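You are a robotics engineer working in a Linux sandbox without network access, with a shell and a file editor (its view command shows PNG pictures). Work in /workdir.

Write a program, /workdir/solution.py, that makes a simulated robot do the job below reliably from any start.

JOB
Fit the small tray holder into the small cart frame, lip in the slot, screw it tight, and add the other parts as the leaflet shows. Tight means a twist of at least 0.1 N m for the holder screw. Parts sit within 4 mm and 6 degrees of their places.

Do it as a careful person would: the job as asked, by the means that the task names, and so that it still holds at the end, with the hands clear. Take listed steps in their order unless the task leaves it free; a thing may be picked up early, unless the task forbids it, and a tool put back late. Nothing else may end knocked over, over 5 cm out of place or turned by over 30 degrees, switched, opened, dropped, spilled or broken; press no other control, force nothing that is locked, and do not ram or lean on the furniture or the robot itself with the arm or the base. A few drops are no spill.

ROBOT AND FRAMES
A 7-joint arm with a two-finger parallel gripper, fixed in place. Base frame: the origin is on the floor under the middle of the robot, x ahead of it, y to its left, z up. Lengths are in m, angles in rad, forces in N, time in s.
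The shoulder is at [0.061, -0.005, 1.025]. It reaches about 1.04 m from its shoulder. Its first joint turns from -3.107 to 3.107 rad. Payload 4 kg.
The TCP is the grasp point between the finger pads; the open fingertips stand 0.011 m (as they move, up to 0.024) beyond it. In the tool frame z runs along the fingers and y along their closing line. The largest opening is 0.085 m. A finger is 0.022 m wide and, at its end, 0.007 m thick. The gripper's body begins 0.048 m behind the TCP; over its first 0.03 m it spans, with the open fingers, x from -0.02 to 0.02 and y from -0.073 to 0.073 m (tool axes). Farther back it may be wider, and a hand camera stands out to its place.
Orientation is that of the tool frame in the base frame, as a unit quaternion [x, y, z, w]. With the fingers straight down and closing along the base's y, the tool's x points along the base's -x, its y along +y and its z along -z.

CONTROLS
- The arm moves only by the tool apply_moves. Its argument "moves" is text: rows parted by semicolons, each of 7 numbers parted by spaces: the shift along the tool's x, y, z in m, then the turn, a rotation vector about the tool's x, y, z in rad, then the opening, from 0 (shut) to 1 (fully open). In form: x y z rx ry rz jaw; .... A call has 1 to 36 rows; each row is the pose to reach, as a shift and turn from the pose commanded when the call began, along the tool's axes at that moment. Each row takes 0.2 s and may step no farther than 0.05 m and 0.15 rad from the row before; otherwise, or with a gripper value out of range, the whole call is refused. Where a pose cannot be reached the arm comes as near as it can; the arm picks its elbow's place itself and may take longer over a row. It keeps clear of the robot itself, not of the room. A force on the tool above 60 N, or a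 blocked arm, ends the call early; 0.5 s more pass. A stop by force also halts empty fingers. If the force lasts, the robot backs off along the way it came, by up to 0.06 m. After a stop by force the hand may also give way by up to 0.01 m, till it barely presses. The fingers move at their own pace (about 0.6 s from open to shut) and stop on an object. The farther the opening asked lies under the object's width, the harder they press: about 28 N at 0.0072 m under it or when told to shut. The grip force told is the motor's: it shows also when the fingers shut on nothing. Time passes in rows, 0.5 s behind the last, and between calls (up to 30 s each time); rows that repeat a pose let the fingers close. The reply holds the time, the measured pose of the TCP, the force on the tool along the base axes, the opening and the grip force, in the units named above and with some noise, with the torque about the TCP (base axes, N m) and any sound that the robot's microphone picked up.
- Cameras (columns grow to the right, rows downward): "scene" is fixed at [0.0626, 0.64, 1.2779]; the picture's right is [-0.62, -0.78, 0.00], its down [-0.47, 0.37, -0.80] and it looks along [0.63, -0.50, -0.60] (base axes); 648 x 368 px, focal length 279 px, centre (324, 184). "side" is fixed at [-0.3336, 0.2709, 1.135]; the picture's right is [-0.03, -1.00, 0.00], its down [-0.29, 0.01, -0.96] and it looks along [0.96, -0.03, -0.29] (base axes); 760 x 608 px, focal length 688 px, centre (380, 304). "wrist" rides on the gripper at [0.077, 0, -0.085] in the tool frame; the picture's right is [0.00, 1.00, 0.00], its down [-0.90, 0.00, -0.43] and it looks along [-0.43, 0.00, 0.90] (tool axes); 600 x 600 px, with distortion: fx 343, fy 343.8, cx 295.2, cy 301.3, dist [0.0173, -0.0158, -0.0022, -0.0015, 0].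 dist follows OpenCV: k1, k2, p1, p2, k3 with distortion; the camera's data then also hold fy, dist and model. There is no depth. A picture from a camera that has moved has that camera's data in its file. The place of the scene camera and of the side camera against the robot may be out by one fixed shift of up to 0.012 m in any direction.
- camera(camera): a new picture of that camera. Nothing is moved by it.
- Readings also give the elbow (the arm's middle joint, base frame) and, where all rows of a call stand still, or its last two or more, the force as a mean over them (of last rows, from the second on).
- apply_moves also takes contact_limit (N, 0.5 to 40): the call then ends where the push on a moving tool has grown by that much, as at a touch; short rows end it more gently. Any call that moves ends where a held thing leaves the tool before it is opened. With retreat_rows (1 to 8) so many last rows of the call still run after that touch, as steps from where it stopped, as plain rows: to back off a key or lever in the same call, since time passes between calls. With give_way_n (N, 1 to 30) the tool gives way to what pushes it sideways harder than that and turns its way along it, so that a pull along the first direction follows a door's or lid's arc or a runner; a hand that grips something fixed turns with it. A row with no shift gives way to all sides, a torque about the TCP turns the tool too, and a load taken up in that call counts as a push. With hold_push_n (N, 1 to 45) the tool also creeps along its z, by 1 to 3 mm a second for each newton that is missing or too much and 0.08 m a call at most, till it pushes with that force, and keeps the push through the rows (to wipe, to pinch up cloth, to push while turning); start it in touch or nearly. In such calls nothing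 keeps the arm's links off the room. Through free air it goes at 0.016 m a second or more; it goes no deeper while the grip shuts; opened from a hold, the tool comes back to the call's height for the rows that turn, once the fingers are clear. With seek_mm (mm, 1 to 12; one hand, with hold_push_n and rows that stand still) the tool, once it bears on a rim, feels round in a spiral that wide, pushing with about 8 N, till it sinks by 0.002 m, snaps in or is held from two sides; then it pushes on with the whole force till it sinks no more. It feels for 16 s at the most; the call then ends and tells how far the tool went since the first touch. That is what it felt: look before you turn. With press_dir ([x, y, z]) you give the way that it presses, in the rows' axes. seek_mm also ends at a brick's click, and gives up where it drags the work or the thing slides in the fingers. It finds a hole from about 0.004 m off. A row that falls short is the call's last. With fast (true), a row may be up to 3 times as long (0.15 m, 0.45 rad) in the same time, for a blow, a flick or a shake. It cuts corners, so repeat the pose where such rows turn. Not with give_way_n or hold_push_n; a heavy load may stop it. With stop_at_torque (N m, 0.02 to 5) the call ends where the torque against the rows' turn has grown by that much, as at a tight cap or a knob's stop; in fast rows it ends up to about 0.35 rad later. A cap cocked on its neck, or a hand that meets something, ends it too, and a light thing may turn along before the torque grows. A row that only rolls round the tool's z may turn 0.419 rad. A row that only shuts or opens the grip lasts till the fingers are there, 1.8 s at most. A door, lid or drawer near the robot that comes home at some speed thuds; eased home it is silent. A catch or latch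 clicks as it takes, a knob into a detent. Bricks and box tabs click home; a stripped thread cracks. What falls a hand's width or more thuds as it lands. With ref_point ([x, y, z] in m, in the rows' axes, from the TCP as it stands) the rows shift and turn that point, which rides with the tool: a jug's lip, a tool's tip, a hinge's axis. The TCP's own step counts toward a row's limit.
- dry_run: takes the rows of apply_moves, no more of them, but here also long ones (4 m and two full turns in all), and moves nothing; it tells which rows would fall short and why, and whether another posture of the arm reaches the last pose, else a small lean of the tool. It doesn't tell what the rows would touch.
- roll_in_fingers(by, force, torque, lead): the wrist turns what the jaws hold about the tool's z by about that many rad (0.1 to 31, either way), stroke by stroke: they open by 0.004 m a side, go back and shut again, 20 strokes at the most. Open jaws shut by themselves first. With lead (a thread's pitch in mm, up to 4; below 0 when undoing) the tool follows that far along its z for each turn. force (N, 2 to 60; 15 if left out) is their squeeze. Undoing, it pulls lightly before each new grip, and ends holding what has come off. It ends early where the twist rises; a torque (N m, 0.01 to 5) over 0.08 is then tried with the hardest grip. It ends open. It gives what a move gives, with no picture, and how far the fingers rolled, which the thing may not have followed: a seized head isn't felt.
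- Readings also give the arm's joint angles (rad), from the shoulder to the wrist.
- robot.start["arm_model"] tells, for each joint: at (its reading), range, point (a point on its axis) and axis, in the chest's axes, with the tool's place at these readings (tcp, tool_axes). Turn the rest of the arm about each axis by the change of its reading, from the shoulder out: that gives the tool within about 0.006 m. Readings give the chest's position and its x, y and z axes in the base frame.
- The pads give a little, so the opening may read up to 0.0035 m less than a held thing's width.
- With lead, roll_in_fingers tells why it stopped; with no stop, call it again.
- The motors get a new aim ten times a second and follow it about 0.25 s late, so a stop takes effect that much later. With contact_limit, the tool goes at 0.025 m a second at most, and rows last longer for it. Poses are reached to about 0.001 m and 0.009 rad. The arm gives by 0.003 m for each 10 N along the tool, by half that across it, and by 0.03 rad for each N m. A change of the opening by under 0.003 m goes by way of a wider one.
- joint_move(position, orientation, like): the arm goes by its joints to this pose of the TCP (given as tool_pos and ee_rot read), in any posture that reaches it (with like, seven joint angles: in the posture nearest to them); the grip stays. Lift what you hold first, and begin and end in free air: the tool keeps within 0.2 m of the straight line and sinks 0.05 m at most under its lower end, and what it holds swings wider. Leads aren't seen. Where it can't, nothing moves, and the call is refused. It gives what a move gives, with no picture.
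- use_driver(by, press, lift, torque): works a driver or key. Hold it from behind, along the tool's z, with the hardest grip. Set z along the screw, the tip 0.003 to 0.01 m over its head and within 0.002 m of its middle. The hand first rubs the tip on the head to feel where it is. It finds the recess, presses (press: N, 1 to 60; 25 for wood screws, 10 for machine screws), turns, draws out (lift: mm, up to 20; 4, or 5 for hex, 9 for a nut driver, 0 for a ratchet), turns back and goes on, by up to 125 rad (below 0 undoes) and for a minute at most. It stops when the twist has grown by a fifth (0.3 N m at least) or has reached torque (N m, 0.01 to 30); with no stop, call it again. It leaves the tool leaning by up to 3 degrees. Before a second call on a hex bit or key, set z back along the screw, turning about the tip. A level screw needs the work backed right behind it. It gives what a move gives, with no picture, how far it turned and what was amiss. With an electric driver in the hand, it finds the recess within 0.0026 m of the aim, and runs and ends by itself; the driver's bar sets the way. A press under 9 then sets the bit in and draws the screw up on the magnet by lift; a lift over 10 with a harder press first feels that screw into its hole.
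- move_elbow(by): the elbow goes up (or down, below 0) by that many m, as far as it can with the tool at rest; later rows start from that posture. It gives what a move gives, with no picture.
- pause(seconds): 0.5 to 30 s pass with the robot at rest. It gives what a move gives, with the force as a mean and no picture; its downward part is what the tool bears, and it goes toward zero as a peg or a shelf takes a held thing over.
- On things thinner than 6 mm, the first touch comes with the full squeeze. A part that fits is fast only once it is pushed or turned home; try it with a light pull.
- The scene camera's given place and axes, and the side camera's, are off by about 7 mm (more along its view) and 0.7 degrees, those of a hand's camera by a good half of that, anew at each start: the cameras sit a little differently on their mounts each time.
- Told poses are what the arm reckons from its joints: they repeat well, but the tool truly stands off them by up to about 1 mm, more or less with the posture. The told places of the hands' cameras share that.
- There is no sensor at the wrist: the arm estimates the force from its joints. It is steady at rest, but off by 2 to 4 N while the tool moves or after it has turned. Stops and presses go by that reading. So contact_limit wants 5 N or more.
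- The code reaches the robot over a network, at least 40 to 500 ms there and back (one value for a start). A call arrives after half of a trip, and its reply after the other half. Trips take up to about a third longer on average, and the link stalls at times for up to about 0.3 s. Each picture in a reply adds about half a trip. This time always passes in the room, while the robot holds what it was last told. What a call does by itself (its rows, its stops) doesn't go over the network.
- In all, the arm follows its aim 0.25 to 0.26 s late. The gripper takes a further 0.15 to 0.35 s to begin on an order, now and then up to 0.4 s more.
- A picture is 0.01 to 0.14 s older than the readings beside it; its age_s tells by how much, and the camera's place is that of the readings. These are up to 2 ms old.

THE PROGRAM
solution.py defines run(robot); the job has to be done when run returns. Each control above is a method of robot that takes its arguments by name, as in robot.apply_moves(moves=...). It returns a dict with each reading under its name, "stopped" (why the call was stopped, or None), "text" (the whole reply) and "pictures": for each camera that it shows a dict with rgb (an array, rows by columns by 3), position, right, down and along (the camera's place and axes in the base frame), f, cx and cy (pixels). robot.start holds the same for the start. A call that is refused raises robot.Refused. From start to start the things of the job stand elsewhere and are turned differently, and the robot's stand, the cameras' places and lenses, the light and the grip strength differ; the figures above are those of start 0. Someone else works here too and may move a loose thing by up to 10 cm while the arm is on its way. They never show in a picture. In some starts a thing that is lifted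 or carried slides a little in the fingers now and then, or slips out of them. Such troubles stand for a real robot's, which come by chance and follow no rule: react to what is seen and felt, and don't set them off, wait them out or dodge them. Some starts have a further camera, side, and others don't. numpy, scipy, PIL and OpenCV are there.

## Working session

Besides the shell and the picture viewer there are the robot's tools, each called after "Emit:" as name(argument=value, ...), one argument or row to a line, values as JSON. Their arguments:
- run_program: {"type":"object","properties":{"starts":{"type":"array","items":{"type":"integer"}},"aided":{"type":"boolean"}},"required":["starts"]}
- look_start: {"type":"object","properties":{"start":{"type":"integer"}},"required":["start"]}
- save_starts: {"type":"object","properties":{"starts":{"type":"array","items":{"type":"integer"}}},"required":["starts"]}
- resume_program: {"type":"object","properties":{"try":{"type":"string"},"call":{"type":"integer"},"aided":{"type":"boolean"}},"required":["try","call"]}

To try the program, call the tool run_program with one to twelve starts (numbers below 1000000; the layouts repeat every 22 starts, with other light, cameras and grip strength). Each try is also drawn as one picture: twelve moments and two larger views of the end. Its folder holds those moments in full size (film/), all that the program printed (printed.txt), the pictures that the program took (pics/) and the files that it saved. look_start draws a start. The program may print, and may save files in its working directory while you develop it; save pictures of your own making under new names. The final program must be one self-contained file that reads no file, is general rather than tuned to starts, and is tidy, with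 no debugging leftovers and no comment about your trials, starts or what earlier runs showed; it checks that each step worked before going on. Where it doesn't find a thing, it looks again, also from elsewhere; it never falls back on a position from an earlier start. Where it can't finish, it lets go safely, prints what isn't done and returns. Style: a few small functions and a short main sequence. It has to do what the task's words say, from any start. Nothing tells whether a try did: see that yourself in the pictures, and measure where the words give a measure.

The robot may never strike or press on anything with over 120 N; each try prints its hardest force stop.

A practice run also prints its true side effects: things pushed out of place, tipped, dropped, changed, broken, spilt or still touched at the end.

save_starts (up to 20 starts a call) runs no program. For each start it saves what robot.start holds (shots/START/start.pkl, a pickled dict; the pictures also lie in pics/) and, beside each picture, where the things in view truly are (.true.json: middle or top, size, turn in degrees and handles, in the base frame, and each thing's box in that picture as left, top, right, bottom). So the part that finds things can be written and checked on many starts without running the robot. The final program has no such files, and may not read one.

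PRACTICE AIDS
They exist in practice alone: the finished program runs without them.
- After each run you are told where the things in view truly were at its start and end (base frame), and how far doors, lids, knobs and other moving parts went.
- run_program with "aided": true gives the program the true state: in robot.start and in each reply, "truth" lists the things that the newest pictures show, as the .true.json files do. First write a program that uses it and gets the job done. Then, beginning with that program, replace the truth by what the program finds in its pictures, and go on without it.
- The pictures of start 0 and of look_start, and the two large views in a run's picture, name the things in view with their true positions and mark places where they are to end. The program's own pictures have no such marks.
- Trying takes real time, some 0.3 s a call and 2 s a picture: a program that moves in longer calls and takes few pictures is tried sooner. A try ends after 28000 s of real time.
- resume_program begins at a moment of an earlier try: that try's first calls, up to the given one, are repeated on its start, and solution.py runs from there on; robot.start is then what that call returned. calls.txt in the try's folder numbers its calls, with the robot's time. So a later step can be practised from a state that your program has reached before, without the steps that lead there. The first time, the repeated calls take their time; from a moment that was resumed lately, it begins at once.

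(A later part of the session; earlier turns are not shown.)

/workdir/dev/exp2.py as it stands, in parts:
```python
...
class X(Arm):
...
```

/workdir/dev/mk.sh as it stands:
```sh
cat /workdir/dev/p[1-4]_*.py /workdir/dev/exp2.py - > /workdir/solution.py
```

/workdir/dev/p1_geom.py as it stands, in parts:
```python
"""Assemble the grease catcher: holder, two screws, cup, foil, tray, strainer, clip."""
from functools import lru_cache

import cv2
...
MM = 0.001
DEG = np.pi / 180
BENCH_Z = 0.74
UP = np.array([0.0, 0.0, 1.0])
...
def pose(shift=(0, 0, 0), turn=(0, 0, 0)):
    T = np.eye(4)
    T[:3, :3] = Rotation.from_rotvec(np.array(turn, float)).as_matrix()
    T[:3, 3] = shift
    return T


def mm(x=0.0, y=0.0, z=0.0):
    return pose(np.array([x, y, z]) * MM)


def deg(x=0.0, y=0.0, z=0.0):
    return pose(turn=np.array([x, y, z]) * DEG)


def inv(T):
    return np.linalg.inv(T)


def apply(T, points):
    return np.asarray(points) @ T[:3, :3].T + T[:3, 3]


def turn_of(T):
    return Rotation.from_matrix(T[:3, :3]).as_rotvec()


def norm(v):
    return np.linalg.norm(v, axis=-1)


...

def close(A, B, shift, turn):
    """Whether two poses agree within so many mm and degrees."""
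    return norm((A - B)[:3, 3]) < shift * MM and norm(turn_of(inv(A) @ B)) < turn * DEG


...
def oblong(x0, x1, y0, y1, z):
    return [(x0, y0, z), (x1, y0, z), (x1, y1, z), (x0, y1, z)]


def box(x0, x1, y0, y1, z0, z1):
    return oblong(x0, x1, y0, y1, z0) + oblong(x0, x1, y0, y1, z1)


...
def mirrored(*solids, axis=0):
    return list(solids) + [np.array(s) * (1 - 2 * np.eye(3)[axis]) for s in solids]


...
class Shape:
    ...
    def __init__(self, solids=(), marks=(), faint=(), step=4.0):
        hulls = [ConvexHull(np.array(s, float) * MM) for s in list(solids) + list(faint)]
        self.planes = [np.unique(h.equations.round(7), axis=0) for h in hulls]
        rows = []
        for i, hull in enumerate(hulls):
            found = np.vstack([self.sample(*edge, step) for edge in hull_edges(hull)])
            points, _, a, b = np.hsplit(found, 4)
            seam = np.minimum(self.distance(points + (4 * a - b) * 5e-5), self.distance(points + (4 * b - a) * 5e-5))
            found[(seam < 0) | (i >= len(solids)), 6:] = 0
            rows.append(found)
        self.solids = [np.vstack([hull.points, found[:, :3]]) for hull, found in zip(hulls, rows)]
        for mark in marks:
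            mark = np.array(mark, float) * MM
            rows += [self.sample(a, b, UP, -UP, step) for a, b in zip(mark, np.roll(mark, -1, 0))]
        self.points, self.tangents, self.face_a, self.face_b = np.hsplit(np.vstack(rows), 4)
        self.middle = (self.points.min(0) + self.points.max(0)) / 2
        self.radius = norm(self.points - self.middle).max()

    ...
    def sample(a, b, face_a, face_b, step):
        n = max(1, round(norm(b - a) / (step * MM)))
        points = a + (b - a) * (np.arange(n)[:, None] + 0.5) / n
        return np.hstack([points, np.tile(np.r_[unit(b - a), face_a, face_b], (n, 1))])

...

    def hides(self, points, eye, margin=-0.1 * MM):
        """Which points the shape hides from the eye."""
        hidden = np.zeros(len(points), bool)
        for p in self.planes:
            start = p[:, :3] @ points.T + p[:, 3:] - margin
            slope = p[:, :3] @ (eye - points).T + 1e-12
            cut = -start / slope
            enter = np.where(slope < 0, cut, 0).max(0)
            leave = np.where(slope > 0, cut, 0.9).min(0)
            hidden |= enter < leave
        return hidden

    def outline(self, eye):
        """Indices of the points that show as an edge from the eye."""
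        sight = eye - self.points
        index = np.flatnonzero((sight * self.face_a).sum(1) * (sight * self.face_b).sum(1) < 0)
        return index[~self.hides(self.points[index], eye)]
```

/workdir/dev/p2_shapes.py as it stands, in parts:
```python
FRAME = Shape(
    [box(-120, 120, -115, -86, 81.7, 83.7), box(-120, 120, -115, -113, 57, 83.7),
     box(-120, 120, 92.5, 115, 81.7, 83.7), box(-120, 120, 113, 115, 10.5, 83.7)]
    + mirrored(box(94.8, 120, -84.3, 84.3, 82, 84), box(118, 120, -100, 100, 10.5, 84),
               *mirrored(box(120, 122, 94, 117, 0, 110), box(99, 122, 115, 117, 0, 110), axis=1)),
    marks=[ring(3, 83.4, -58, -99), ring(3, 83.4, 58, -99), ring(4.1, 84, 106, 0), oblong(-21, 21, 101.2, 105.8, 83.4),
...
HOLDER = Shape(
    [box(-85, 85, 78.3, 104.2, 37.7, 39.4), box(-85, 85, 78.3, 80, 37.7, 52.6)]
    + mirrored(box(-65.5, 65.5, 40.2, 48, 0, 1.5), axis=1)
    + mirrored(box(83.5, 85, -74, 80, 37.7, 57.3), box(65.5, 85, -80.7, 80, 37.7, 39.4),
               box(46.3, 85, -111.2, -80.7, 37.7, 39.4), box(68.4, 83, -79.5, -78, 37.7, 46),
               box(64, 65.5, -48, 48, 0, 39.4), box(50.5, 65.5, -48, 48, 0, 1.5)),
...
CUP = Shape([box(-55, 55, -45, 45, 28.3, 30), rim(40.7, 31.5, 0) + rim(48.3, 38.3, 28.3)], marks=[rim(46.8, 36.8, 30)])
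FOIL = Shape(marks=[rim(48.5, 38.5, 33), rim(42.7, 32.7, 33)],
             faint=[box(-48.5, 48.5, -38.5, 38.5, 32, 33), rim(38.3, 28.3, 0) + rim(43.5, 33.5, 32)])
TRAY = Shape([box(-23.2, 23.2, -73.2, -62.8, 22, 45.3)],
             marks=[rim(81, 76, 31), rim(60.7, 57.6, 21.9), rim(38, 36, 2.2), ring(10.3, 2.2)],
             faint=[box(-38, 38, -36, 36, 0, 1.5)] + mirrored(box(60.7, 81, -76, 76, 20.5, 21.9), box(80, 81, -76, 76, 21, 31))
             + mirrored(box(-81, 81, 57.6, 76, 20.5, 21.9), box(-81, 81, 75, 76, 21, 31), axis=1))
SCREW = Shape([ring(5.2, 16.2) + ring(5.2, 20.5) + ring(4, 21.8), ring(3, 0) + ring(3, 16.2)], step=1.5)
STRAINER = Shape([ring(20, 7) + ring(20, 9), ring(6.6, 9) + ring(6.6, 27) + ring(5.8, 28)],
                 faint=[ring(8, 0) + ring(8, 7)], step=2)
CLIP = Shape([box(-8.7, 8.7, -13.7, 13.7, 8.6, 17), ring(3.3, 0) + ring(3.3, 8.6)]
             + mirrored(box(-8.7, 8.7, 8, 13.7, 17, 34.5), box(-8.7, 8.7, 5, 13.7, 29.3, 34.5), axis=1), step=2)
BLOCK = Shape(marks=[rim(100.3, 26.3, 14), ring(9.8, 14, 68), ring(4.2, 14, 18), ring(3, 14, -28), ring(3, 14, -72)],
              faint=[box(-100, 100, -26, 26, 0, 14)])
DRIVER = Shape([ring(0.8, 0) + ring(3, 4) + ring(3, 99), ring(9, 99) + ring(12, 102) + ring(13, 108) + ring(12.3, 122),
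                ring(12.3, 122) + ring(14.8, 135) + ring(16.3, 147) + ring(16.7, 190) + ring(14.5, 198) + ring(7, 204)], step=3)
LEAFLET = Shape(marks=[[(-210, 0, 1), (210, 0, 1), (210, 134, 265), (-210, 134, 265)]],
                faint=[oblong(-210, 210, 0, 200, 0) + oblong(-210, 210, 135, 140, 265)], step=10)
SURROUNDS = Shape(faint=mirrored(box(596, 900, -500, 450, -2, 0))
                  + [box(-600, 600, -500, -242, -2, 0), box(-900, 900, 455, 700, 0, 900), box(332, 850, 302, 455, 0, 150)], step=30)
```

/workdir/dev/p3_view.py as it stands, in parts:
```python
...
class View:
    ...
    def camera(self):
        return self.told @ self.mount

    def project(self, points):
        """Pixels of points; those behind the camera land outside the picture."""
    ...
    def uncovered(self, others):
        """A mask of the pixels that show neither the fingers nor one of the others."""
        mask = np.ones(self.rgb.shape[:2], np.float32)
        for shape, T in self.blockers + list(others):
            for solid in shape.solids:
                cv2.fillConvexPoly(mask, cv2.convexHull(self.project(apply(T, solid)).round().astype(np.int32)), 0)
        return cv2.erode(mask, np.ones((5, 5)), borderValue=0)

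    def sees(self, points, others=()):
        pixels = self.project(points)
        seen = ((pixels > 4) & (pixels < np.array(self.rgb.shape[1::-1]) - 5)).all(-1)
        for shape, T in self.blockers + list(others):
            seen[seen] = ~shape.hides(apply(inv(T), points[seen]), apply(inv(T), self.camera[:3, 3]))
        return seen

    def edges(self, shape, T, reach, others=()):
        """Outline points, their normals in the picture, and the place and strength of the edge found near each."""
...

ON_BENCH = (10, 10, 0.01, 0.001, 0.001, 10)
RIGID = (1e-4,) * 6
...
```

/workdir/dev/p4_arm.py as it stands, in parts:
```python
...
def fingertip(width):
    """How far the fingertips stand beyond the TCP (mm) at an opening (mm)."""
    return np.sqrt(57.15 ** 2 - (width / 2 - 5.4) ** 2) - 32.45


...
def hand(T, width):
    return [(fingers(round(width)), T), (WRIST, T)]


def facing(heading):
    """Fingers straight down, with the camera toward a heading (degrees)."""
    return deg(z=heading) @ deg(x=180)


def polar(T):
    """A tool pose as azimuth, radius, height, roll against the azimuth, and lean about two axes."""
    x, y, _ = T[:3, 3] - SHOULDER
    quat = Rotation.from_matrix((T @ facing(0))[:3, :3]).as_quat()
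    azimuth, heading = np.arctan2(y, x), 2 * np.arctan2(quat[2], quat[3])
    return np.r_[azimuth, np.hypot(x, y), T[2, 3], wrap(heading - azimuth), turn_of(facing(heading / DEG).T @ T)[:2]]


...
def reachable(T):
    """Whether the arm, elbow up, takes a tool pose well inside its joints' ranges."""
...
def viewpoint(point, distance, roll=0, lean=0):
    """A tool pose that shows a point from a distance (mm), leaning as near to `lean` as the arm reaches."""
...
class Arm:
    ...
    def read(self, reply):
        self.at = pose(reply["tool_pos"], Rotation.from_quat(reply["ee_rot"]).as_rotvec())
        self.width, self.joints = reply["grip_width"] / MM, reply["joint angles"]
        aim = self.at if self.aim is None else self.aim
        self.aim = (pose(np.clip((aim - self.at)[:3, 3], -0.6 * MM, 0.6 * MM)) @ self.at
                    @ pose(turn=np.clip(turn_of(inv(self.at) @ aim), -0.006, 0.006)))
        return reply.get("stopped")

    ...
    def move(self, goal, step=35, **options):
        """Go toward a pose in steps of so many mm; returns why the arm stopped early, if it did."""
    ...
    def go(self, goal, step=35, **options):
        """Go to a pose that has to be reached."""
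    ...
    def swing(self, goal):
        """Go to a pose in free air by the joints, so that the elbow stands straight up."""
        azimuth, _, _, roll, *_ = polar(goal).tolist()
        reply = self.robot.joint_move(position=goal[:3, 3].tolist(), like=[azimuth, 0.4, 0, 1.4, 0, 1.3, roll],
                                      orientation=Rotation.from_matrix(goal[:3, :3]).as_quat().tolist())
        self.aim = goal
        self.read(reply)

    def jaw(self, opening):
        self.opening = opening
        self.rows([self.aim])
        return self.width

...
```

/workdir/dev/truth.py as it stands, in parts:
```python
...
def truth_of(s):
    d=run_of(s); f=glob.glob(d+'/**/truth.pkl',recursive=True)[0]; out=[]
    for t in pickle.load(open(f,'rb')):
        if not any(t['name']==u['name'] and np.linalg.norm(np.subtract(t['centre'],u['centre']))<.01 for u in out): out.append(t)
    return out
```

View /tmp/m.png

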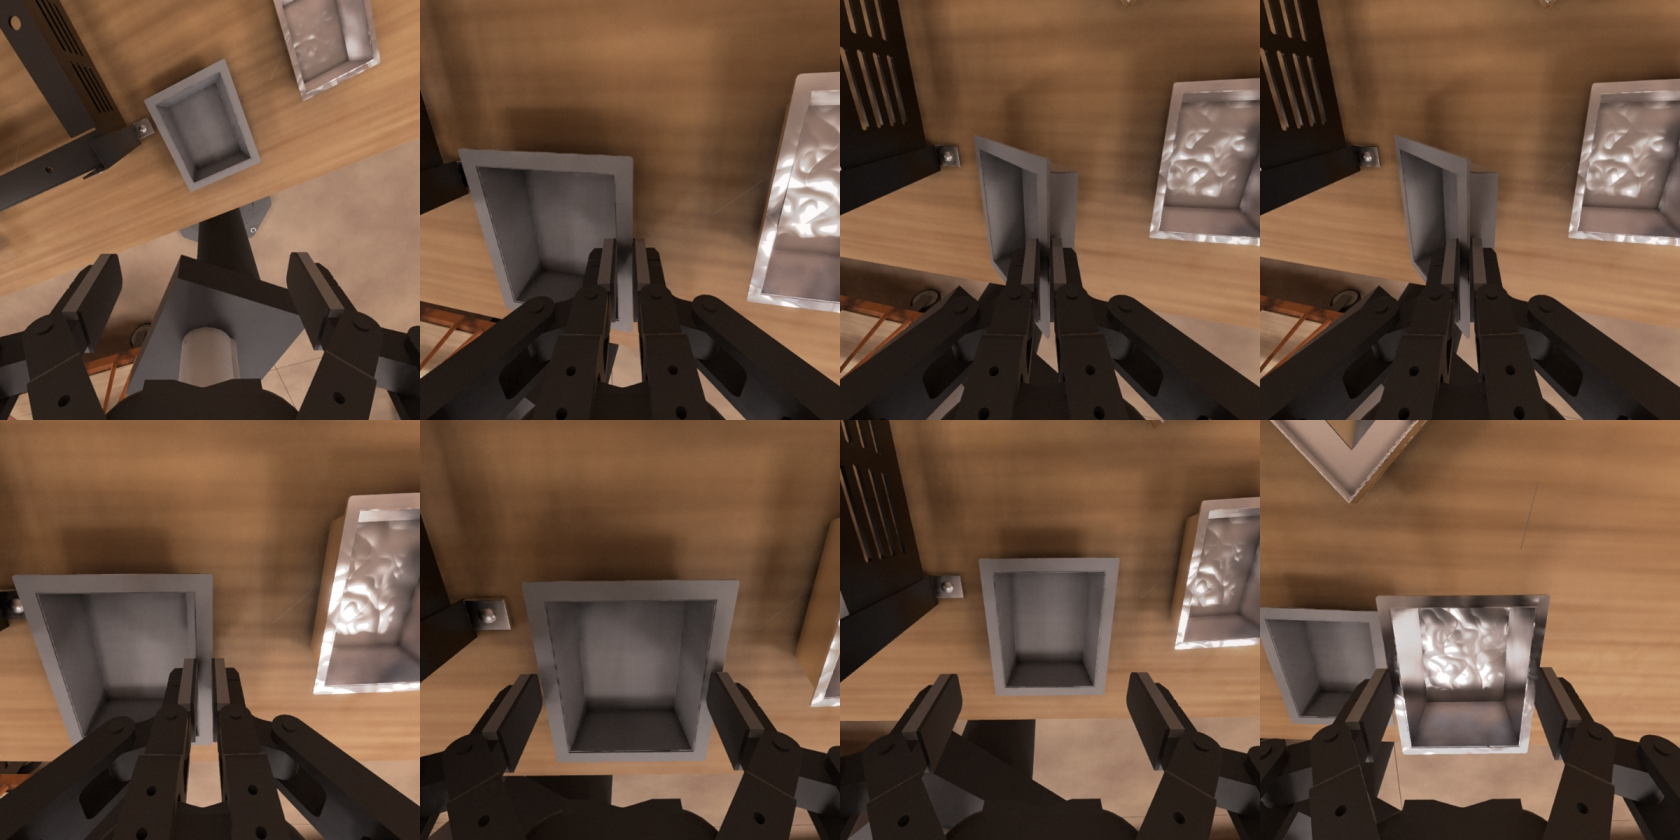

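```bash
cd /workdir && cat > /tmp/head.py <<'E'
def run(robot):
    global F
    F=mm(442,-305,740)@deg(z=-134.5)
    a=X(robot)
    def tr(name):
        o=robot.camera(camera='wrist')
        for t in o.get('truth',[]):
            if name in t['name']: return t
    def where(name,xy):
        a.go(mm(z=max(0,.9-a.aim[2,3])*1000)@a.aim)
        a.swing(viewpoint(apply(F,np.r_[xy,0]*MM),300)); robot.pause(seconds=.5)
        t=tr(name); return pose((*t['centre'][:2],.74))@deg(z=t['yaw'])
    def test(label,name,xy,G,op,cl):
        T=where(name,xy)
        P=[T@G@deg(z=z) for z in (0,180)]; P=sorted([p for p in P if reachable(p)],key=lambda p:abs(polar(p)[3]))[0]
        a.opening=op; a.go(mm(z=70)@P); a.go(mm(z=15)@P); st=a.move(P,2,contact_limit=8)
        w=a.jaw(cl); f=a.o['gripper_force']; t0=tr(name)
        s2=a.move(mm(z=60)@P,15); robot.pause(seconds=1); t1=tr(name); w1=a.width
        a.move(mm(40,0,100)@P); a.move(mm(z=60)@P);robot.pause(seconds=3); t2=tr(name)
        print(label,'stop',st,s2,'w %.1f %.1f f %.1f'%(w,w1,f),[(((np.array(t['centre'])-T[:3,3])*1000).round(),t['tilt']) if t else None for t in (t0,t1,t2)])
        a.move(mm(z=12)@P,15); a.move(P,2,contact_limit=8); a.jaw(op); a.move(mm(z=70)@P)
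    def G(p,h,w,tilt=0): return mm(*p)@facing(h)@deg(x=tilt)@mm(z=-fingertip(w))
E
(cat /tmp/head.py; cat <<'E'
    test('cup spread 58','cup',(202,-134),G((0,0,15),0,53),42,58)
    test('cup spread 64','cup',(202,-134),G((0,0,15),0,53),42,64)
    test('cup spread 64 deep','cup',(202,-134),G((0,0,8),0,50),38,60)
    test('cup wall deep 20','cup',(202,-134),G((0,33,7),0,9,-20),26,0)
    test('cup wall deep 0','cup',(202,-134),G((0,37,5),0,9,0),28,0)
    test('cup wall mid 28','cup',(202,-134),G((0,33,15),0,9,-28),26,0)
E
) | sh dev/mk.sh
```

```text
(no output)
```

Emit:
run_program(
  starts=[14],
  aided=true,
)

```text
start 14: the program ran to its end; ended at 179 s after 120 calls; force stops 0; side effects: none; picture: runs/026_start14/film.png
truly, at the start (base frame, m): small tray holder middle [0.537, -0.081, 0.769], turned -130.0 degrees; grease cup middle [0.205, -0.356, 0.755], turned 136.0 degrees; foil insert middle [0.134, -0.483, 0.756], turned 138.0 degrees; small drip tray middle [0.315, -0.575, 0.763], turned -92.0 degrees; drain strainer middle [0.476, -0.244, 0.754], turned 157.0 degrees; holder screw middle [0.777, -0.063, 0.751], turned -27.0 degrees; holder screw middle [0.638, -0.358, 0.751], turned -115.0 degrees; hose clip middle [0.703, -0.298, 0.757], turned 130.0 degrees; cross screwdriver middle [0.623, 0.014, 0.755], turned -45.0 degrees
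truly, at the end (base frame, m): small tray holder middle [0.537, -0.081, 0.769], turned -130.0 degrees; grease cup middle [0.161, -0.344, 0.755], turned 139.0 degrees; foil insert middle [0.134, -0.483, 0.756], turned 138.0 degrees; small drip tray middle [0.315, -0.575, 0.763], turned -92.0 degrees; drain strainer middle [0.476, -0.244, 0.754], turned 157.0 degrees; holder screw middle [0.777, -0.063, 0.751], turned -27.0 degrees; holder screw middle [0.638, -0.358, 0.751], turned -115.0 degrees; hose clip middle [0.703, -0.298, 0.757], turned 130.0 degrees
cup spread 58 stop stopped in row 4: the force on the tool changed by as much as was asked; the commanded pose now lies on the row's line, as far along as the tool got None w 57.7 57.7 f 0.1 [(array([-60.,  -2.,  15.]), 0), (array([-60.,  -2.,  15.]), 0), (array([-60.,  -2.,  15.]), 0)]
cup spread 64 stop None None w 66.1 64.8 f 0.0 [(array([-1.,  0., 19.]), 0), (array([ 6.,  2., 15.]), 0), (array([ 6.,  2., 15.]), 0)]
cup spread 64 deep stop None None w 60.9 60.9 f 0.0 [(array([ 0.,  0., 17.]), 0), (array([ 0.,  0., 77.]), 0), (array([-1.,  0., 77.]), 0)]
cup wall deep 20 stop None None w 8.0 7.7 f 22.2 [(array([ 0.,  0., 15.]), 0), (array([-3., -2., 68.]), 10), (array([-3., -2., 69.]), 10)]
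cup wall deep 0 stop None None w 11.9 7.7 f 21.8 [(array([ 0.,  1., 16.]), 2), (array([-5., -5., 58.]), 28), (array([-6., -7., 55.]), 30)]
cup wall mid 28 stop None None w 8.0 7.3 f 22.6 [(array([ 0.,  0., 15.]), 0), (array([-2., -2., 69.]), 9), (array([-3., -2., 70.]), 10)]
```

```bash
cd /workdir && sed -i 's/a.move(mm(40,0,100)@P); a.move(mm(z=60)@P);robot.pause(seconds=3)/a.move(mm(0,-100,160)@P@deg(z=40),48); a.move(mm(z=60)@P,48);robot.pause(seconds=15)/' /tmp/head.py && (cat /tmp/head.py; cat <<'E'
    for z,o in ((5,52),(5,56),(5,62),(5,68),(9,54),(9,60),(9,66),(13,57),(17,59)):
        test('cup spread %d %d'%(z,o),'cup',(202,-134),G((0,0,z),0,50),38,o)
    test('cup spread x','cup',(202,-134),G((0,0,6),90,70),58,76)
    test('cup spread off','cup',(202,-134),G((5,2,6),0,50),38,57)
E
) | sh dev/mk.sh
```

```text
(no output)
```

Emit:
run_program(
  starts=[14],
  aided=true,
)

```text
start 14: the program ran to its end; ended at 483 s after 220 calls; force stops 0; side effects: none; picture: runs/027_start14/film.png
truly, at the start (base frame, m): small tray holder middle [0.537, -0.081, 0.769], turned -130.0 degrees; grease cup middle [0.205, -0.356, 0.755], turned 136.0 degrees; foil insert middle [0.134, -0.483, 0.756], turned 138.0 degrees; small drip tray middle [0.315, -0.575, 0.763], turned -92.0 degrees; drain strainer middle [0.476, -0.244, 0.754], turned 157.0 degrees; holder screw middle [0.777, -0.063, 0.751], turned -27.0 degrees; holder screw middle [0.638, -0.358, 0.751], turned -115.0 degrees; hose clip middle [0.703, -0.298, 0.757], turned 130.0 degrees; cross screwdriver middle [0.623, 0.014, 0.755], turned -45.0 degrees
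truly, at the end (base frame, m): small tray holder middle [0.537, -0.081, 0.769], turned -130.0 degrees; grease cup middle [0.217, -0.345, 0.755], turned 136.0 degrees; foil insert middle [0.134, -0.483, 0.756], turned 138.0 degrees; small drip tray middle [0.315, -0.575, 0.763], turned -92.0 degrees; drain strainer middle [0.476, -0.244, 0.754], turned 157.0 degrees; holder screw middle [0.777, -0.063, 0.751], turned -27.0 degrees; holder screw middle [0.638, -0.358, 0.751], turned -115.0 degrees; hose clip middle [0.703, -0.298, 0.757], turned 130.0 degrees
cup spread 5 52 stop None None w 52.8 52.8 f 0.1 [(array([ 0.,  0., 16.]), 0), (array([ 0.,  0., 76.]), 0), (array([ 0.,  0., 76.]), 0)]
cup spread 5 56 stop None None w 56.0 56.0 f 0.0 [(array([ 0., -1., 16.]), 0), (array([ 0.,  0., 76.]), 0), (array([ 0.,  0., 77.]), 0)]
cup spread 5 62 stop None None w 61.9 61.9 f 0.1 [(array([ 0.,  0., 18.]), 0), (array([ 0.,  0., 79.]), 0), (array([ 0.,  0., 79.]), 0)]
cup spread 5 68 stop None None w 70.3 68.9 f 0.1 [(array([ 0.,  0., 15.]), 0), (array([ 1.,  1., 15.]), 0), (array([ 1.,  1., 15.]), 0)]
cup spread 9 54 stop None None w 54.9 54.9 f 0.0 [(array([ 0.,  0., 16.]), 0), (array([-1.,  0., 76.]), 0), (array([ 0.,  0., 77.]), 0)]
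cup spread 9 60 stop None None w 61.6 60.5 f 0.1 [(array([ 0.,  0., 18.]), 0), (array([ 0.,  1., 15.]), 0), (array([ 0.,  1., 15.]), 0)]
cup spread 9 66 stop None None w 69.3 67.5 f 0.1 [(array([ 0.,  0., 15.]), 0), (array([-1.,  1., 74.]), 0), (array([-1.,  1., 75.]), 0)]
cup spread 13 57 stop None None w 57.7 57.7 f 0.1 [(array([ 0., -1., 17.]), 0), (array([ 0.,  0., 77.]), 0), (array([ 0.,  0., 77.]), 0)]
cup spread 17 59 stop None None w 60.5 60.5 f 0.1 [(array([ 1.,  0., 17.]), 0), (array([ 1.,  0., 78.]), 0), (array([ 0.,  0., 78.]), 0)]
cup spread x stop None None w 75.9 75.9 f 0.1 [(array([ 0., -1., 18.]), 0), (array([ 0., -1., 79.]), 0), (array([ 0., -1., 79.]), 0)]
cup spread off stop None None w 56.7 56.7 f 0.1 [(array([-2., -1., 17.]), 0), (array([-2., -1., 77.]), 0), (array([-2., -1., 77.]), 1)]
```

```bash
cd /workdir
tail -45 runs/024_start22/solution.py; ls -t /tmp/*.py | head; grep -l LABEL /tmp/*.py
```

```text
        self.rows([self.aim])
        return self.width

    def look(self):
        picture = self.robot.camera(camera="wrist")["pictures"]["wrist"]
        return View(picture, self.mount, hand(self.at, self.width)[:1])
F=mm(479.9,44.24,740)@deg(z=-90.03)
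M10=pose(np.array([3.56,-0.22,4.38])*MM,np.array([0.46,0.12,-0.21])*DEG)
np.set_printoptions(suppress=True,precision=1,linewidth=170)
def P6(T): return np.r_[T[:3,3]*1000,turn_of(T)/DEG]
class X(Arm):
    def __init__(s,robot):
        if 'tool_pos' not in robot.start: robot.start.update(robot.pause(seconds=.5))
        Arm.__init__(s,robot); s.mount[:]=M10; s.opening=s.width if s.o['gripper_force']<2 else 0; s.opening=min(85,s.opening)
    def read(s,o): s.o=o; return Arm.read(s,o)
    def say(s,t=''):
        o=s.o; print(t,'pos',np.round(apply(inv(F),s.at[:3,3])*1000,1),'F',o['ft_force'],o['wrist_torque'],'w',o['grip_width'],o['gripper_force'],{k:(v[:70] if isinstance(v,str) and 'in row' in v else v) for k,v in o.items() if v is not None and 'in row' not in k and k not in ('text','truth','pictures','elbow','chest axes','chest position','joint angles','ee_rot',"joints allow a turn about the tool's z of",'tool_pos','ft_force','wrist_torque','grip_width','gripper_force','mean force','stops so far')})
    def over(s,G,z=0.93):
        s.go(mm(z=max(0,z-s.aim[2,3])*1000)@s.aim); s.go(mm(z=(z-G[2,3])*1000)@G)
    def truth(s,*names):
        o=s.robot.camera(camera='wrist')
        for t in o.get('truth',[]):
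            if any(n in t['name'] for n in names): print('   T',t['name'],np.round(apply(inv(F),t['centre'])*1000),'yaw',t['yaw']+90,'tilt',t['tilt'])
        return View(o['pictures']['wrist'],s.mount,hand(s.at,s.width)[:1])
from types import SimpleNamespace as NS
K=NS(shape=FRAME,tint=(-1,-.5,-.5),symmetry=90)
LABEL=np.array([(x,y,83.7) for x in range(26,62,2) for y in range(99,109,2)])*MM
def run(robot):
    a=X(robot); V=[]
    for z in (30,-30):
        a.swing(viewpoint(apply(deg(z=z),(.55,0,BENCH_Z)),500,lean=8)); robot.pause(seconds=.5); V.append(a.look())
    R=[]
    for T,sc in candidates(K,np.eye(4),V,(mm(450,0,740),.45,.8),[],2):
        v=min(V,key=lambda v:norm((v.camera-T)[:2,3]))
        for t in (0,90,180,270):
            U,sh=fit(FRAME,T@deg(z=t),[v],play=(10,10,5,.5,.5,5))
            R.append((sh+2*sample(v.tones,v.project(apply(U,LABEL))[None])[...,0].std(),sh,sc,U))
    R.sort(key=lambda r:-r[0]); T=R[0][3]; T=pose((T[0,3],T[1,3],BENCH_Z),np.arctan2(T[1,0],T[0,0])*UP); V=[]
    for d,roll,lean in ((330,-125,0),(330,0,-10),(300,0,32),(330,125,0)):
        a.swing(viewpoint(apply(T,(0,0,.05)),d,roll,lean)); robot.pause(seconds=.5); V.append(a.look())
    for k in range(2): T,sh=fit(FRAME,T,V,reaches=(16,12,8,8,5,5,3,3,2,2),mount_play=(4,4,4,.5,.5,.5))
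    print('%.2f %.2f'%(R[0][0],sh),P6(T),P6(a.mount))
    for x,y in ((-240,-50),(-470,-50),(-470,200),(-240,200),(0,210),(260,200),(490,150),(490,-50),(260,-50),(0,-150)):
        G=viewpoint(apply(T,(x*MM,y*MM,0)),380)
        if G is not None: a.go(G,45); a.look()
/tmp/head.py
/tmp/t.py
/tmp/b.py
/tmp/a.py
```

```bash
cd /workdir && python - <<'E'
import re
def sub(f,a,b,n=1):
    s=open(f).read(); assert s.count(a)>=1,(f,a); open(f,'w').write(s.replace(a,b))
f='dev/p1_geom.py'
sub(f,'from functools import lru_cache\n','from collections import namedtuple\nfrom dataclasses import dataclass\nfrom functools import lru_cache\nfrom itertools import islice, product\n')
s=open(f).read()
a=s.index('    def hides(self'); b=s.index('    def outline(self')
s=s[:a]+'''    def cuts(self, starts, ends, margin):
        """Which of the lines from starts to ends come within a margin of the shape."""
        cut = np.zeros(len(starts), bool)
        low, high = np.minimum(starts, ends).T - margin, np.maximum(starts, ends).T + margin
        for p, (least, most) in zip(self.planes, self.bounds):
            near = np.flatnonzero(((low < most) & (high > least)).all(0))
            if len(near):
                slope = p[:, :3] @ (ends[near] - starts[near]).T + 1e-12
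                meets = (margin - p[:, :3] @ starts[near].T - p[:, 3:]) / slope
                cut[near] |= np.where(slope < 0, meets, 0).max(0) < np.where(slope > 0, meets, 1).min(0, initial=1)
        return cut

    def hides(self, points, eye):
        return self.cuts(points, points + 0.9 * (eye - points), -0.1 * MM)

'''+s[b:]
s=s.replace("np.where(slope < 0, meets, 0).max(0) <","np.where(slope < 0, meets, 0).max(0, initial=0) <")
s=s.replace("        rows = []\n","        self.bounds = [(h.min_bound[:, None], h.max_bound[:, None]) for h in hulls]\n        rows = []\n")
open(f,'w').write(s.rstrip()+'\n\n\n')
f='dev/p2_shapes.py'
sub(f,'''faint=[box(-38, 38, -36, 36, 0, 1.5)] + mirrored(box(60.7, 81, -76, 76, 20.5, 21.9), box(80, 81, -76, 76, 21, 31))
             + mirrored(box(-81, 81, 57.6, 76, 20.5, 21.9), box(-81, 81, 75, 76, 21, 31), axis=1))''','''faint=[box(-38, 38, -36, 36, 0, 1.5)]
             + mirrored(box(60.7, 81, -76, 76, 20.5, 21.9), box(80, 81, -76, 76, 21, 31),
                        oblong(38, 39, -36, 36, 0) + oblong(60.7, 61.7, -57.6, 57.6, 21))
             + mirrored(box(-81, 81, 57.6, 76, 20.5, 21.9), box(-81, 81, 75, 76, 21, 31),
                        oblong(-38, 38, 36, 37, 0) + oblong(-60.7, 60.7, 57.6, 58.6, 21), axis=1))''')
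s=open(f).read(); open(f,'w').write(s.strip()+'\n\n\n')
f='dev/p3_view.py'
s=open(f).read()
s=s[:s.index('ON_BENCH =')]+'''ON_BENCH = (10, 10, 0, 0, 0, 10)
RIGID = (0,) * 6


def fit(shape, T, views, others=(), play=ON_BENCH, about=None, reach=8, mount_play=RIGID):
    """Lay a shape's outline on the edges in the views; returns its pose and the share of outline confirmed.

    `play` is how far the pose may be off (mm along, degrees round the axes of `about`), and `mount_play`
    the same for the camera on its mount, which is corrected in place. Edges are sought within `reach` pixels.
    """
    scale = np.r_[play, mount_play] * np.tile(np.repeat([MM, DEG], 3), 2)
    about = pose(T[:3, 3]) if about is None else about
    total, share = np.zeros(12), 0.0
    for pixels_off in [r for r in (24, 16, 12, 8, 8, 5, 5, 3, 3, 2, 2) if r <= reach]:
        slopes, misses, strengths = [], [], []
        for view in views:
            points, across, found, strength = view.edges(shape, T, pixels_off, others)
            points = apply(T, points)
            pixels = view.project(points)
            push = np.stack([((view.project(points + e * 1e-5) - pixels) * across).sum(1) / 1e-5 for e in np.eye(3)], 1)
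            slopes.append(np.hstack([sign * part @ U[:3, :3] for sign, U in ((1, about), (-1, view.camera))
                                     for part in (push, np.cross(points - U[:3, 3], push))]))
            misses.append(((found - pixels) * across).sum(1))
            strengths.append(strength)
        slope, miss, strength = np.vstack(slopes) * scale, np.concatenate(misses), np.concatenate(strengths)
        if len(miss) < 10:
            return T, 0.0
        weight = np.clip(strength / 0.08, 0, 1) ** 2 / (1 + (3 * miss / pixels_off) ** 2)
        step = np.linalg.solve((slope.T * weight) @ slope + np.eye(12), (slope.T * weight) @ miss - total)
        total += step
        step *= scale
        T = about @ pose(step[:3], step[3:6]) @ inv(about) @ T
        views[0].mount[:] = views[0].mount @ pose(step[6:9], step[9:])
        share = np.mean((abs(miss) < 1.2) & (strength > 0.035))
    return T, share


def plan_view(views, masks, grid, tint):
    """How much each point of a level grid differs from the bench by a tint, from 0 to 1."""
    total, weights = np.zeros(grid.shape[:2]), 0.05
    for view, mask in zip(views, masks):
        pixels, sight = view.project(grid), view.camera[:3, 3] - grid
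        weight = sample(mask, pixels) * (sight[..., 2] / norm(sight) ** 2) ** 4
        if weight.any():
            value = sample(view.tones @ np.float32(tint), pixels)
            total += weight * np.clip(value - np.median(value[weight > 0.2 * weight.max()]), -0.1, 1)
            weights = weights + weight
    return np.float32(total / weights)


def stencil(shape, T, cell):
    """A filter that rewards a shape's footprint and penalises a band round it."""
    half = int(norm(apply(T, shape.points)[:, :2]).max() / cell) + 5
    inside = np.zeros((2 * half + 1,) * 2, np.float32)
    for solid in shape.solids:
        cv2.fillConvexPoly(inside, cv2.convexHull((apply(T, solid)[:, :2] / cell + half).round().astype(np.int32)), 1)
    band = cv2.dilate(inside, cv2.getStructuringElement(cv2.MORPH_ELLIPSE, (9, 9))) - inside
    return inside / inside.sum() - band / band.sum()


def candidates(thing, rest, views, masks, area, count):
    """The likeliest poses, with scores, of a thing lying as in `rest` within an area (pose, half sizes)."""
    middle, half_x, half_y = area
    cell = np.clip(thing.shape.radius / 20, 1.5 * MM, 4 * MM)
    x, y = np.meshgrid(np.arange(-half_x, half_x, cell), np.arange(-half_y, half_y, cell))
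    level = thing.level * apply(rest, thing.shape.points)[:, 2].max()
    plan = plan_view(views, masks, apply(middle, np.dstack([x, y, np.full_like(x, level)])), thing.tint)
    turns = [deg(z=a) @ rest for a in range(0, thing.symmetry if upright(rest) else 360, 6 if cell > 2 * MM else 15)]
    scores = np.array([cv2.filter2D(plan, -1, stencil(thing.shape, T, cell), borderType=cv2.BORDER_CONSTANT) for T in turns])
    best, turn = scores.max(0), scores.argmax(0)
    for _ in range(count):
        at = np.unravel_index(best.argmax(), best.shape)
        yield middle @ pose((x[at], y[at], 0)) @ turns[turn[at]], best[at]
        best[np.hypot(x - x[at], y - y[at]) < 12 * MM] = -1


def nearest_views(views, shape, T, others):
    """The three views that show most of a shape."""
    points = apply(T, shape.points[::len(shape.points) // 40 + 1])
    return sorted(views, key=lambda v: -v.sees(points, others).sum() / norm((v.camera - T)[:3, 3]) ** 2)[:3]


def matches(thing, views, area, others):
    """Poses within an area that look like a thing, each with its share of outline confirmed and its score."""
    masks = [view.uncovered(others) for view in views]
    for rest in thing.rests:
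        for T, score in candidates(thing, rest, views, masks, area, 5):
            near = nearest_views(views, thing.shape, T, others)
            for turn in range(0, thing.symmetry if upright(rest) else 1, 90):
                yield *fit(thing.shape, T @ deg(z=turn), near, others), score


def find(thing, views, area, others):
    """The pose of the best match for a thing, or None."""
    T, share, score = max(matches(thing, views, area, others), key=lambda match: match[1] * match[2])
    return T if share > 0.5 and share * score > thing.least else None


'''
open(f,'w').write(s)
sub('dev/p1_geom.py','def close(A','def upright(T):\n    return T[2, 2] > 0.95\n\n\ndef close(A')
s=open('dev/p4_arm.py').read(); open('dev/p4_arm.py','w').write(s.rstrip()+'\n\n\n')
E
cat > dev/p5_things.py <<'E'
# ---------------------------------------------------------------- the things and how to hold them

Grip = namedtuple("Grip", "tool width free squeeze")


def grips(point, headings, leans, width, free, squeeze=0, side=0, depth=0):
    """Holds with the fingertips at a point of a thing. The openings are in mm; `free` lets go of it."""
    return [Grip(mm(*point) @ facing(heading) @ deg(y=lean) @ mm(side * np.sign(lean), 0, depth - fingertip(width)),
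                 width, free, squeeze)
            for heading in headings for lean in sorted({*leans, *(-a for a in leans)})]


def wall_grips(x, y, z, width):
    """Holds on the four walls of a pan, firm enough to slide it over the bench."""
    return [grip for sign in (-1, 1) for point, headings in (((sign * x, 0, z), ACROSS_X), ((0, sign * y, z), ACROSS_Y))
            for grip in grips(point, headings, (0, 12, 24, 36), width, width + 16, side=4)]


def lying(shape, tilt):
    points = apply(deg(y=tilt), shape.points)
    return pose(-np.r_[(points.min(0) + points.max(0))[:2] / 2, points[:, 2].min()]) @ deg(y=tilt)


@dataclass(eq=False)
class Thing:
    name: str
    shape: Shape
    symmetry: int = 360              # degrees after which it looks the same
    rests: tuple = (np.eye(4),)      # how it may lie on the bench
    tint: tuple = (0, -0.6, -1.1)    # how it differs from the bench: brightness, redness, yellowness
    level: float = 0.75              # the share of its height at which that shows best
    least: float = 0.12              # the weakest match that counts
    grips: tuple = ()
    drags: tuple = ()
    rise: float = 25                 # mm that take it out of its seat
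    drop: float = 3                  # mm over its seat at which it may be let go
    parking: np.ndarray = None       # its hole in the wooden block
    pose: np.ndarray = None
    seated: bool = False


ACROSS_Y, ACROSS_X, ROUND, LEANS = (0, 180), (90, 270), range(0, 360, 15), (0, 10, 20, 30)
SCREW_HOLES = mm(-58, -99, 77.5), mm(58, -99, 77.5)
CLIP_HOLE = mm(106, 0, 75.4)
DRIVER_STAND = mm(106, 0, 0)
FROM_BEHIND = grips((0, 0, 156), ACROSS_Y, [0], 33, 52)


def catalogue():
    """All things, in the order in which they are sought."""
    screws = [Thing(name, SCREW, 1, (np.eye(4), lying(SCREW, 82)), level=0.85, drop=4, parking=mm(x, 0, 4),
                    grips=grips((0, 0, 17.5), ROUND, LEANS, 10.6, 22) + grips((0, 0, 15.7), ACROSS_Y, [30], 10.6, 22, side=-6.4)
                    + grips((0, 0, 19), ACROSS_Y, [82], 10.6, 22, depth=3.5))
              for name, x in (("first screw", -28), ("second screw", -72))]
    return [
        Thing("frame", FRAME, 90, tint=(-1, -0.5, -0.5)),
        Thing("block", BLOCK),
        Thing("leaflet", LEAFLET, 1, [deg(z=a) for a in (-8, -4, 0, 4, 8)], level=0, least=0),
        Thing("tray holder", HOLDER, drop=5, grips=grips((0, 91.2, 33.5), ACROSS_Y, (0, 8, 16, 28), 26, 38),
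              drags=[grip for x in (-84, 84) for grip in grips((x, -40, 47), ACROSS_X, LEANS, 1.5, 18)]),
        Thing("drip tray", TRAY, drags=wall_grips(80.5, 75.5, 27, 1.5),
              grips=[grip for a in LEANS for grip in grips((0, -68, 32.5 + a / 6), ACROSS_Y, [a], 12, 28)]),
        Thing("grease cup", CUP, 180, drags=wall_grips(50.5, 40.5, 24, 9),
              grips=grips((0, 0, 7), ACROSS_Y, LEANS[:3], 56, 38, 56) + grips((0, 0, 7), ACROSS_X, LEANS[:3], 75, 57, 75)),
        Thing("foil insert", FOIL, 180,
              grips=grips((0, 0, 8), ACROSS_Y, LEANS, 51, 33, 51) + grips((0, 0, 8), ACROSS_X, LEANS, 71, 53, 71)),
        Thing("screwdriver", DRIVER, 1, [lying(DRIVER, 86.5)], (0, -1.2, -0.3), rise=95,
              grips=grips((0, 0, 155), ACROSS_Y, (35, 45, 55), 33, 50, depth=6) + grips((0, 0, 155), ACROSS_Y, [86], 33, 50, depth=10)),
        Thing("strainer", STRAINER, 1, tint=(0, 0, 1), level=0.35, parking=mm(68, 0, 7), grips=grips((0, 0, 16.5), ROUND, LEANS, 13, 26)),
        Thing("hose clip", CLIP, 180, (np.eye(4), lying(CLIP, 90)), (0, 0.7, -0.3), parking=mm(18, 0, 5.4),
              grips=grips((0, 0, 17), ACROSS_X, LEANS, 17.4, 32) + grips((0, 0, 17), ACROSS_Y, LEANS, 27.4, 42)
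              + grips((0, 0, 20), ACROSS_Y, (40, 55), 27.4, 42, side=-3) + grips((0, 0, 20), ACROSS_Y, (70, 90), 27.4, 42, depth=3)),
        *screws]


E
cat > dev/p6_plan.py <<'E'
# ---------------------------------------------------------------- planning

CRUISE_Z = BENCH_Z + 122 * MM
STAND_OFF = mm(z=-45)
Way = namedtuple("Way", "cost slant")
Move = namedtuple("Move", "cost grip goal slant_out slant_in slide")
NO_WAY = Way(np.inf, False)


def collides(bodies, path, obstacles, margin):
    """Whether bodies that ride with the tool come within a margin (mm) of an obstacle along a path."""
    for (A, B), (shape, T), (other, U) in product(zip(path, path[1:]), bodies, obstacles):
        A, B = inv(U) @ A @ T, inv(U) @ B @ T
        a, b = apply(A, shape.middle), apply(B, shape.middle)
        if norm((a + b) / 2 - other.middle) < shape.radius + other.radius + norm(b - a) / 2 + margin * MM and (
                other.cuts(apply(A, shape.points), apply(B, shape.points), margin * MM).any()
                or shape.cuts(apply(inv(A), other.points), apply(inv(B), other.points), margin * MM).any()):
            return True
    return False


def lowest(bodies, T):
    return min(apply(T @ U, shape.points)[:, 2].min() for shape, U in bodies)


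def cruise(T, bodies, slant):
    """The pose, straight up or back along the fingers, at which the bodies pass over everything."""
    return pose(max(0, CRUISE_Z - lowest(bodies, T)) * (T[:3, 2] / T[2, 2] if slant else UP)) @ T


def strain(T):
    """How awkward a tool pose is, counted in degrees of lean."""
    return norm(polar(T)[4:]) / DEG + 1.5 * polar(T)[3] ** 2 if T[2, 2] < -0.45 and reachable(T) else np.inf


def access(thing, T, grip, others, seated, lifted=True):
    """The best way for the hand to come to a thing at a pose, and to leave with it."""
    tool, empty = T @ grip.tool, hand(np.eye(4), max(grip.free, grip.width))
    if strain(tool) == np.inf or lowest(hand(np.eye(4), grip.width), tool) < BENCH_Z + 0.3 * MM:
        return NO_WAY
    load, back, raised = [(thing.shape, inv(grip.tool))], tool @ STAND_OFF, mm(z=thing.rise) @ tool
    scrape = min(2.5, thing.shape.radius / MM / 20 - 1)
    if lifted and not seated and collides(load, [mm(z=4) @ tool, raised], others, scrape):
        return NO_WAY
    best = NO_WAY
    for slant in (False, True)[:1 if tool[2, 2] < -0.999 else 2]:
        legs = [[back, cruise(back, empty, slant)], [raised, cruise(raised, empty + load, slant)]][:1 + lifted]
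        if not all(reachable(U) for leg in legs for U in leg) or lifted and collides(load, legs[1], others, scrape - 2 * seated):
            continue
        for margin, cost in ((1.5, 40), (4, 15), (9, 0)):
            low = mm(z=margin + thing.drop * seated) @ tool
            if any(collides(empty, [low] + leg, others, margin) for leg in legs):
                break
            best = min(best, Way(strain(tool) + cost, slant))
    return best


def carry(thing, start, goals, others, seated):
    """The best move that lifts a thing from a pose to one of the goals; `seated` is told for both ends."""
    known, best = {}, None

    def way(T, grip, end):
        key = (*np.rint((T @ grip.tool).ravel() * 1e4), grip.free, end)
        if key not in known:
            known[key] = access(thing, T, grip, others, seated[end])
        return known[key]

    first = [(strain(start @ grip.tool), grip) for grip in thing.grips]
    pairs = [(cost + strain(goal @ grip.tool), grip, goal) for cost, grip in first if cost < np.inf for goal in goals]
    for least, grip, goal in sorted(pairs, key=lambda pair: pair[0]):
        bound = best.cost if best else np.inf
        if least >= bound:
            break
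        out = way(start, grip, 0)
        if out.cost < bound and out.cost + way(goal, grip, 1).cost < bound:
            best = Move(out.cost + way(goal, grip, 1).cost, grip, goal, out.slant, way(goal, grip, 1).slant, False)
    return best


def track(start, goal):
    """Poses along the straight line between two poses."""
    return [pose(k * (goal - start)[:3, 3]) @ start @ pose(turn=k * turn_of(inv(start) @ goal)) for k in np.linspace(0, 1, 17)]


def slide(thing, goal, others):
    """The best move that slides a thing over the bench to a goal."""
    path = [mm(z=5) @ T for T in track(thing.pose, goal)[::2]]
    if not thing.drags or collides([(thing.shape, np.eye(4))], path[1:], others, 2):
        return None
    for grip in sorted([*thing.grips, *thing.drags], key=lambda g: strain(thing.pose @ g.tool) + strain(goal @ g.tool)):
        tools = [T @ grip.tool for T in path]
        if all(map(reachable, tools)) and not collides(hand(np.eye(4), grip.width), tools, others, 3):
            out, end = (access(thing, T, grip, others, False, lifted=False) for T in (thing.pose, goal))
            if out.cost + end.cost < np.inf:
                return Move(out.cost + end.cost, grip, goal, out.slant, end.slant, True)


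def free_spots(shape, T, others):
    """Poses on the bench round a given one where a shape has room, the nearest first."""
    middle, steps = apply(T, shape.middle), (0, 40, -40, 80, -80, 140, -140, 220, -220, 300, -300)
    for x, y, turn in sorted(product(steps, steps, (0, 30, -30, 60, -60, 90, -90)), key=lambda s: norm(np.array(s))):
        U = mm(x, y) @ pose(middle) @ deg(z=turn) @ pose(-middle) @ T
        if not collides([(shape, np.eye(4))], [U, mm(z=130) @ U], others, 10):
            yield U


def plan(thing, goals, others, seated):
    """The moves that take a thing to one of the goals: directly, or with a change of grip on the bench."""
    direct = carry(thing, thing.pose, goals, others, (thing.seated, seated))
    if direct:
        return [direct]
    near = goals[0] if thing.seated else thing.pose
    if not (thing.seated and seated) and (thing.parking is None or not upright(near)):
        for spot in islice(free_spots(thing.shape, near, others), 150):
            last = carry(thing, spot, goals, others, (False, seated))
            first = last and (carry(thing, thing.pose, [spot], others, (thing.seated, False)) or slide(thing, spot, others))
            if first:
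                return [first, last]
    return []


def turns(thing, T):
    """The poses that are as good as a given one."""
    return [T @ deg(z=a) for a in range(0, 360, max(thing.symmetry, 30))]


E
cat > /tmp/t.py <<'E'
exec(open('/workdir/dev/dv.py').read())
FR=pickle.load(open('dev/frames.pkl','rb'))
def scene(s):
    F=FR[s]; F=pose((F[0,3],F[1,3],.74),np.arctan2(F[1,0],F[0,0])*UP); C=catalogue(); C[0].pose=F; C[1].pose=F@mm(-275,100); C[2].pose=F@mm(-30,215)
    tr=truth_of(s)
    if s==10: tr.append(dict(name='screwdriver',centre=(.528,.497,.755),yaw=-18,tilt=0))
    for th in C[3:]:
        key={'first screw':'r screw','second screw':'r screw','screwdriver':'driver'}.get(th.name,th.name)
        t=next((t for t in tr if key in t['name']),None)
        if not t: continue
        tr.remove(t); T=pose((*t['centre'][:2],.74))@deg(z=t['yaw'])
        if 'holder' in th.name: T=T@mm(0,3.5)
        if 'driver' in th.name: T=T@deg(z=180)@th.rests[0]
        if 'clip' in th.name and t['centre'][2]<.752: T=T@th.rests[1]
        th.pose=T
    return F,C
if __name__=='__main__':
  for s in map(int,sys.argv[1:]):
    F,C=scene(s); fr,bl,le,ho,tray,cup,foil,dr,st,cl,s1,s2=C; t0=time.time()
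    def others(t): return [(SURROUNDS,F)]+[(u.shape,u.pose) for u in C if u is not t and u.pose is not None]
    def bring(t,goals,seated=True,tag=''):
        if t.pose is None: return
        t1=time.time(); P=plan(t,goals,others(t),seated); a=t.pose; txt=''
        for m in P:
            txt+='[%s%d/%d c%d]'%('S' if m.slide else '',norm(polar(a@m.grip.tool)[4:])/DEG+.5,norm(polar(m.goal@m.grip.tool)[4:])/DEG+.5,m.cost); a=m.goal
        print(t.name[-5:]+tag,txt or 'NONE!','%.0fs'%(time.time()-t1) if time.time()-t1>3 else '',end=' '); t.pose=P[-1].goal if P else goals[0]; t.seated=seated
    print(s,end=': ')
    for t in (s1,s2,cl,st,cup):
        if t.pose is not None and abs(apply(inv(F),t.pose[:3,3])[:2]).max()<.12:
            if t.parking is not None: bring(t,turns(t,bl.pose@t.parking),tag='P')
            else: bring(t,list(islice((U for U in free_spots(t.shape,t.pose,others(t)) if abs(apply(inv(F),U[:3,3])[:2]).max()>.2),20)),False,'P')
    bring(ho,[F@mm(z=47)])
    for t,h in zip((s1,s2),SCREW_HOLES): bring(t,turns(t,F@h)); t.pose=F@h@mm(z=-7)
    if dr.pose is not None: home=dr.pose; bring(dr,turns(dr,F@DRIVER_STAND)); bring(dr,[home],False)
    for t,G in ((cup,mm(z=20.2)),(foil,mm(z=21.7)),(tray,mm(z=65.9)),(st,mm(z=61)),(cl,CLIP_HOLE)): bring(t,turns(t,F@G))
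    print('%.0fs'%(time.time()-t0))
E
python /tmp/t.py 1 2
```

```text
1: screwP NONE!   clipP NONE!  older [0/0 c4]  screw [20/20 c57] 5s screw [0/0 c0]  river [0/0 c2][42/45 c90]  river [45/42 c90][0/0 c2]  e cup [0/0 c44]  nsert NONE! 113s  tray [10/10 c25]  ainer [10/10 c20]   clip [0/0 c4]  123s
2: ainerP [10/10 c35] 7s e cupP [S0/0 c18][0/0 c0]  older [0/0 c5]  screw [30/30 c78] 6s screw [10/10 c23]  river [0/0 c2][31/55 c92]  river [55/31 c92][0/0 c2]  e cup [0/0 c45]  nsert NONE! 40s  tray [0/0 c2]  ainer [0/0 c0]   clip NONE! 23s 81s
```

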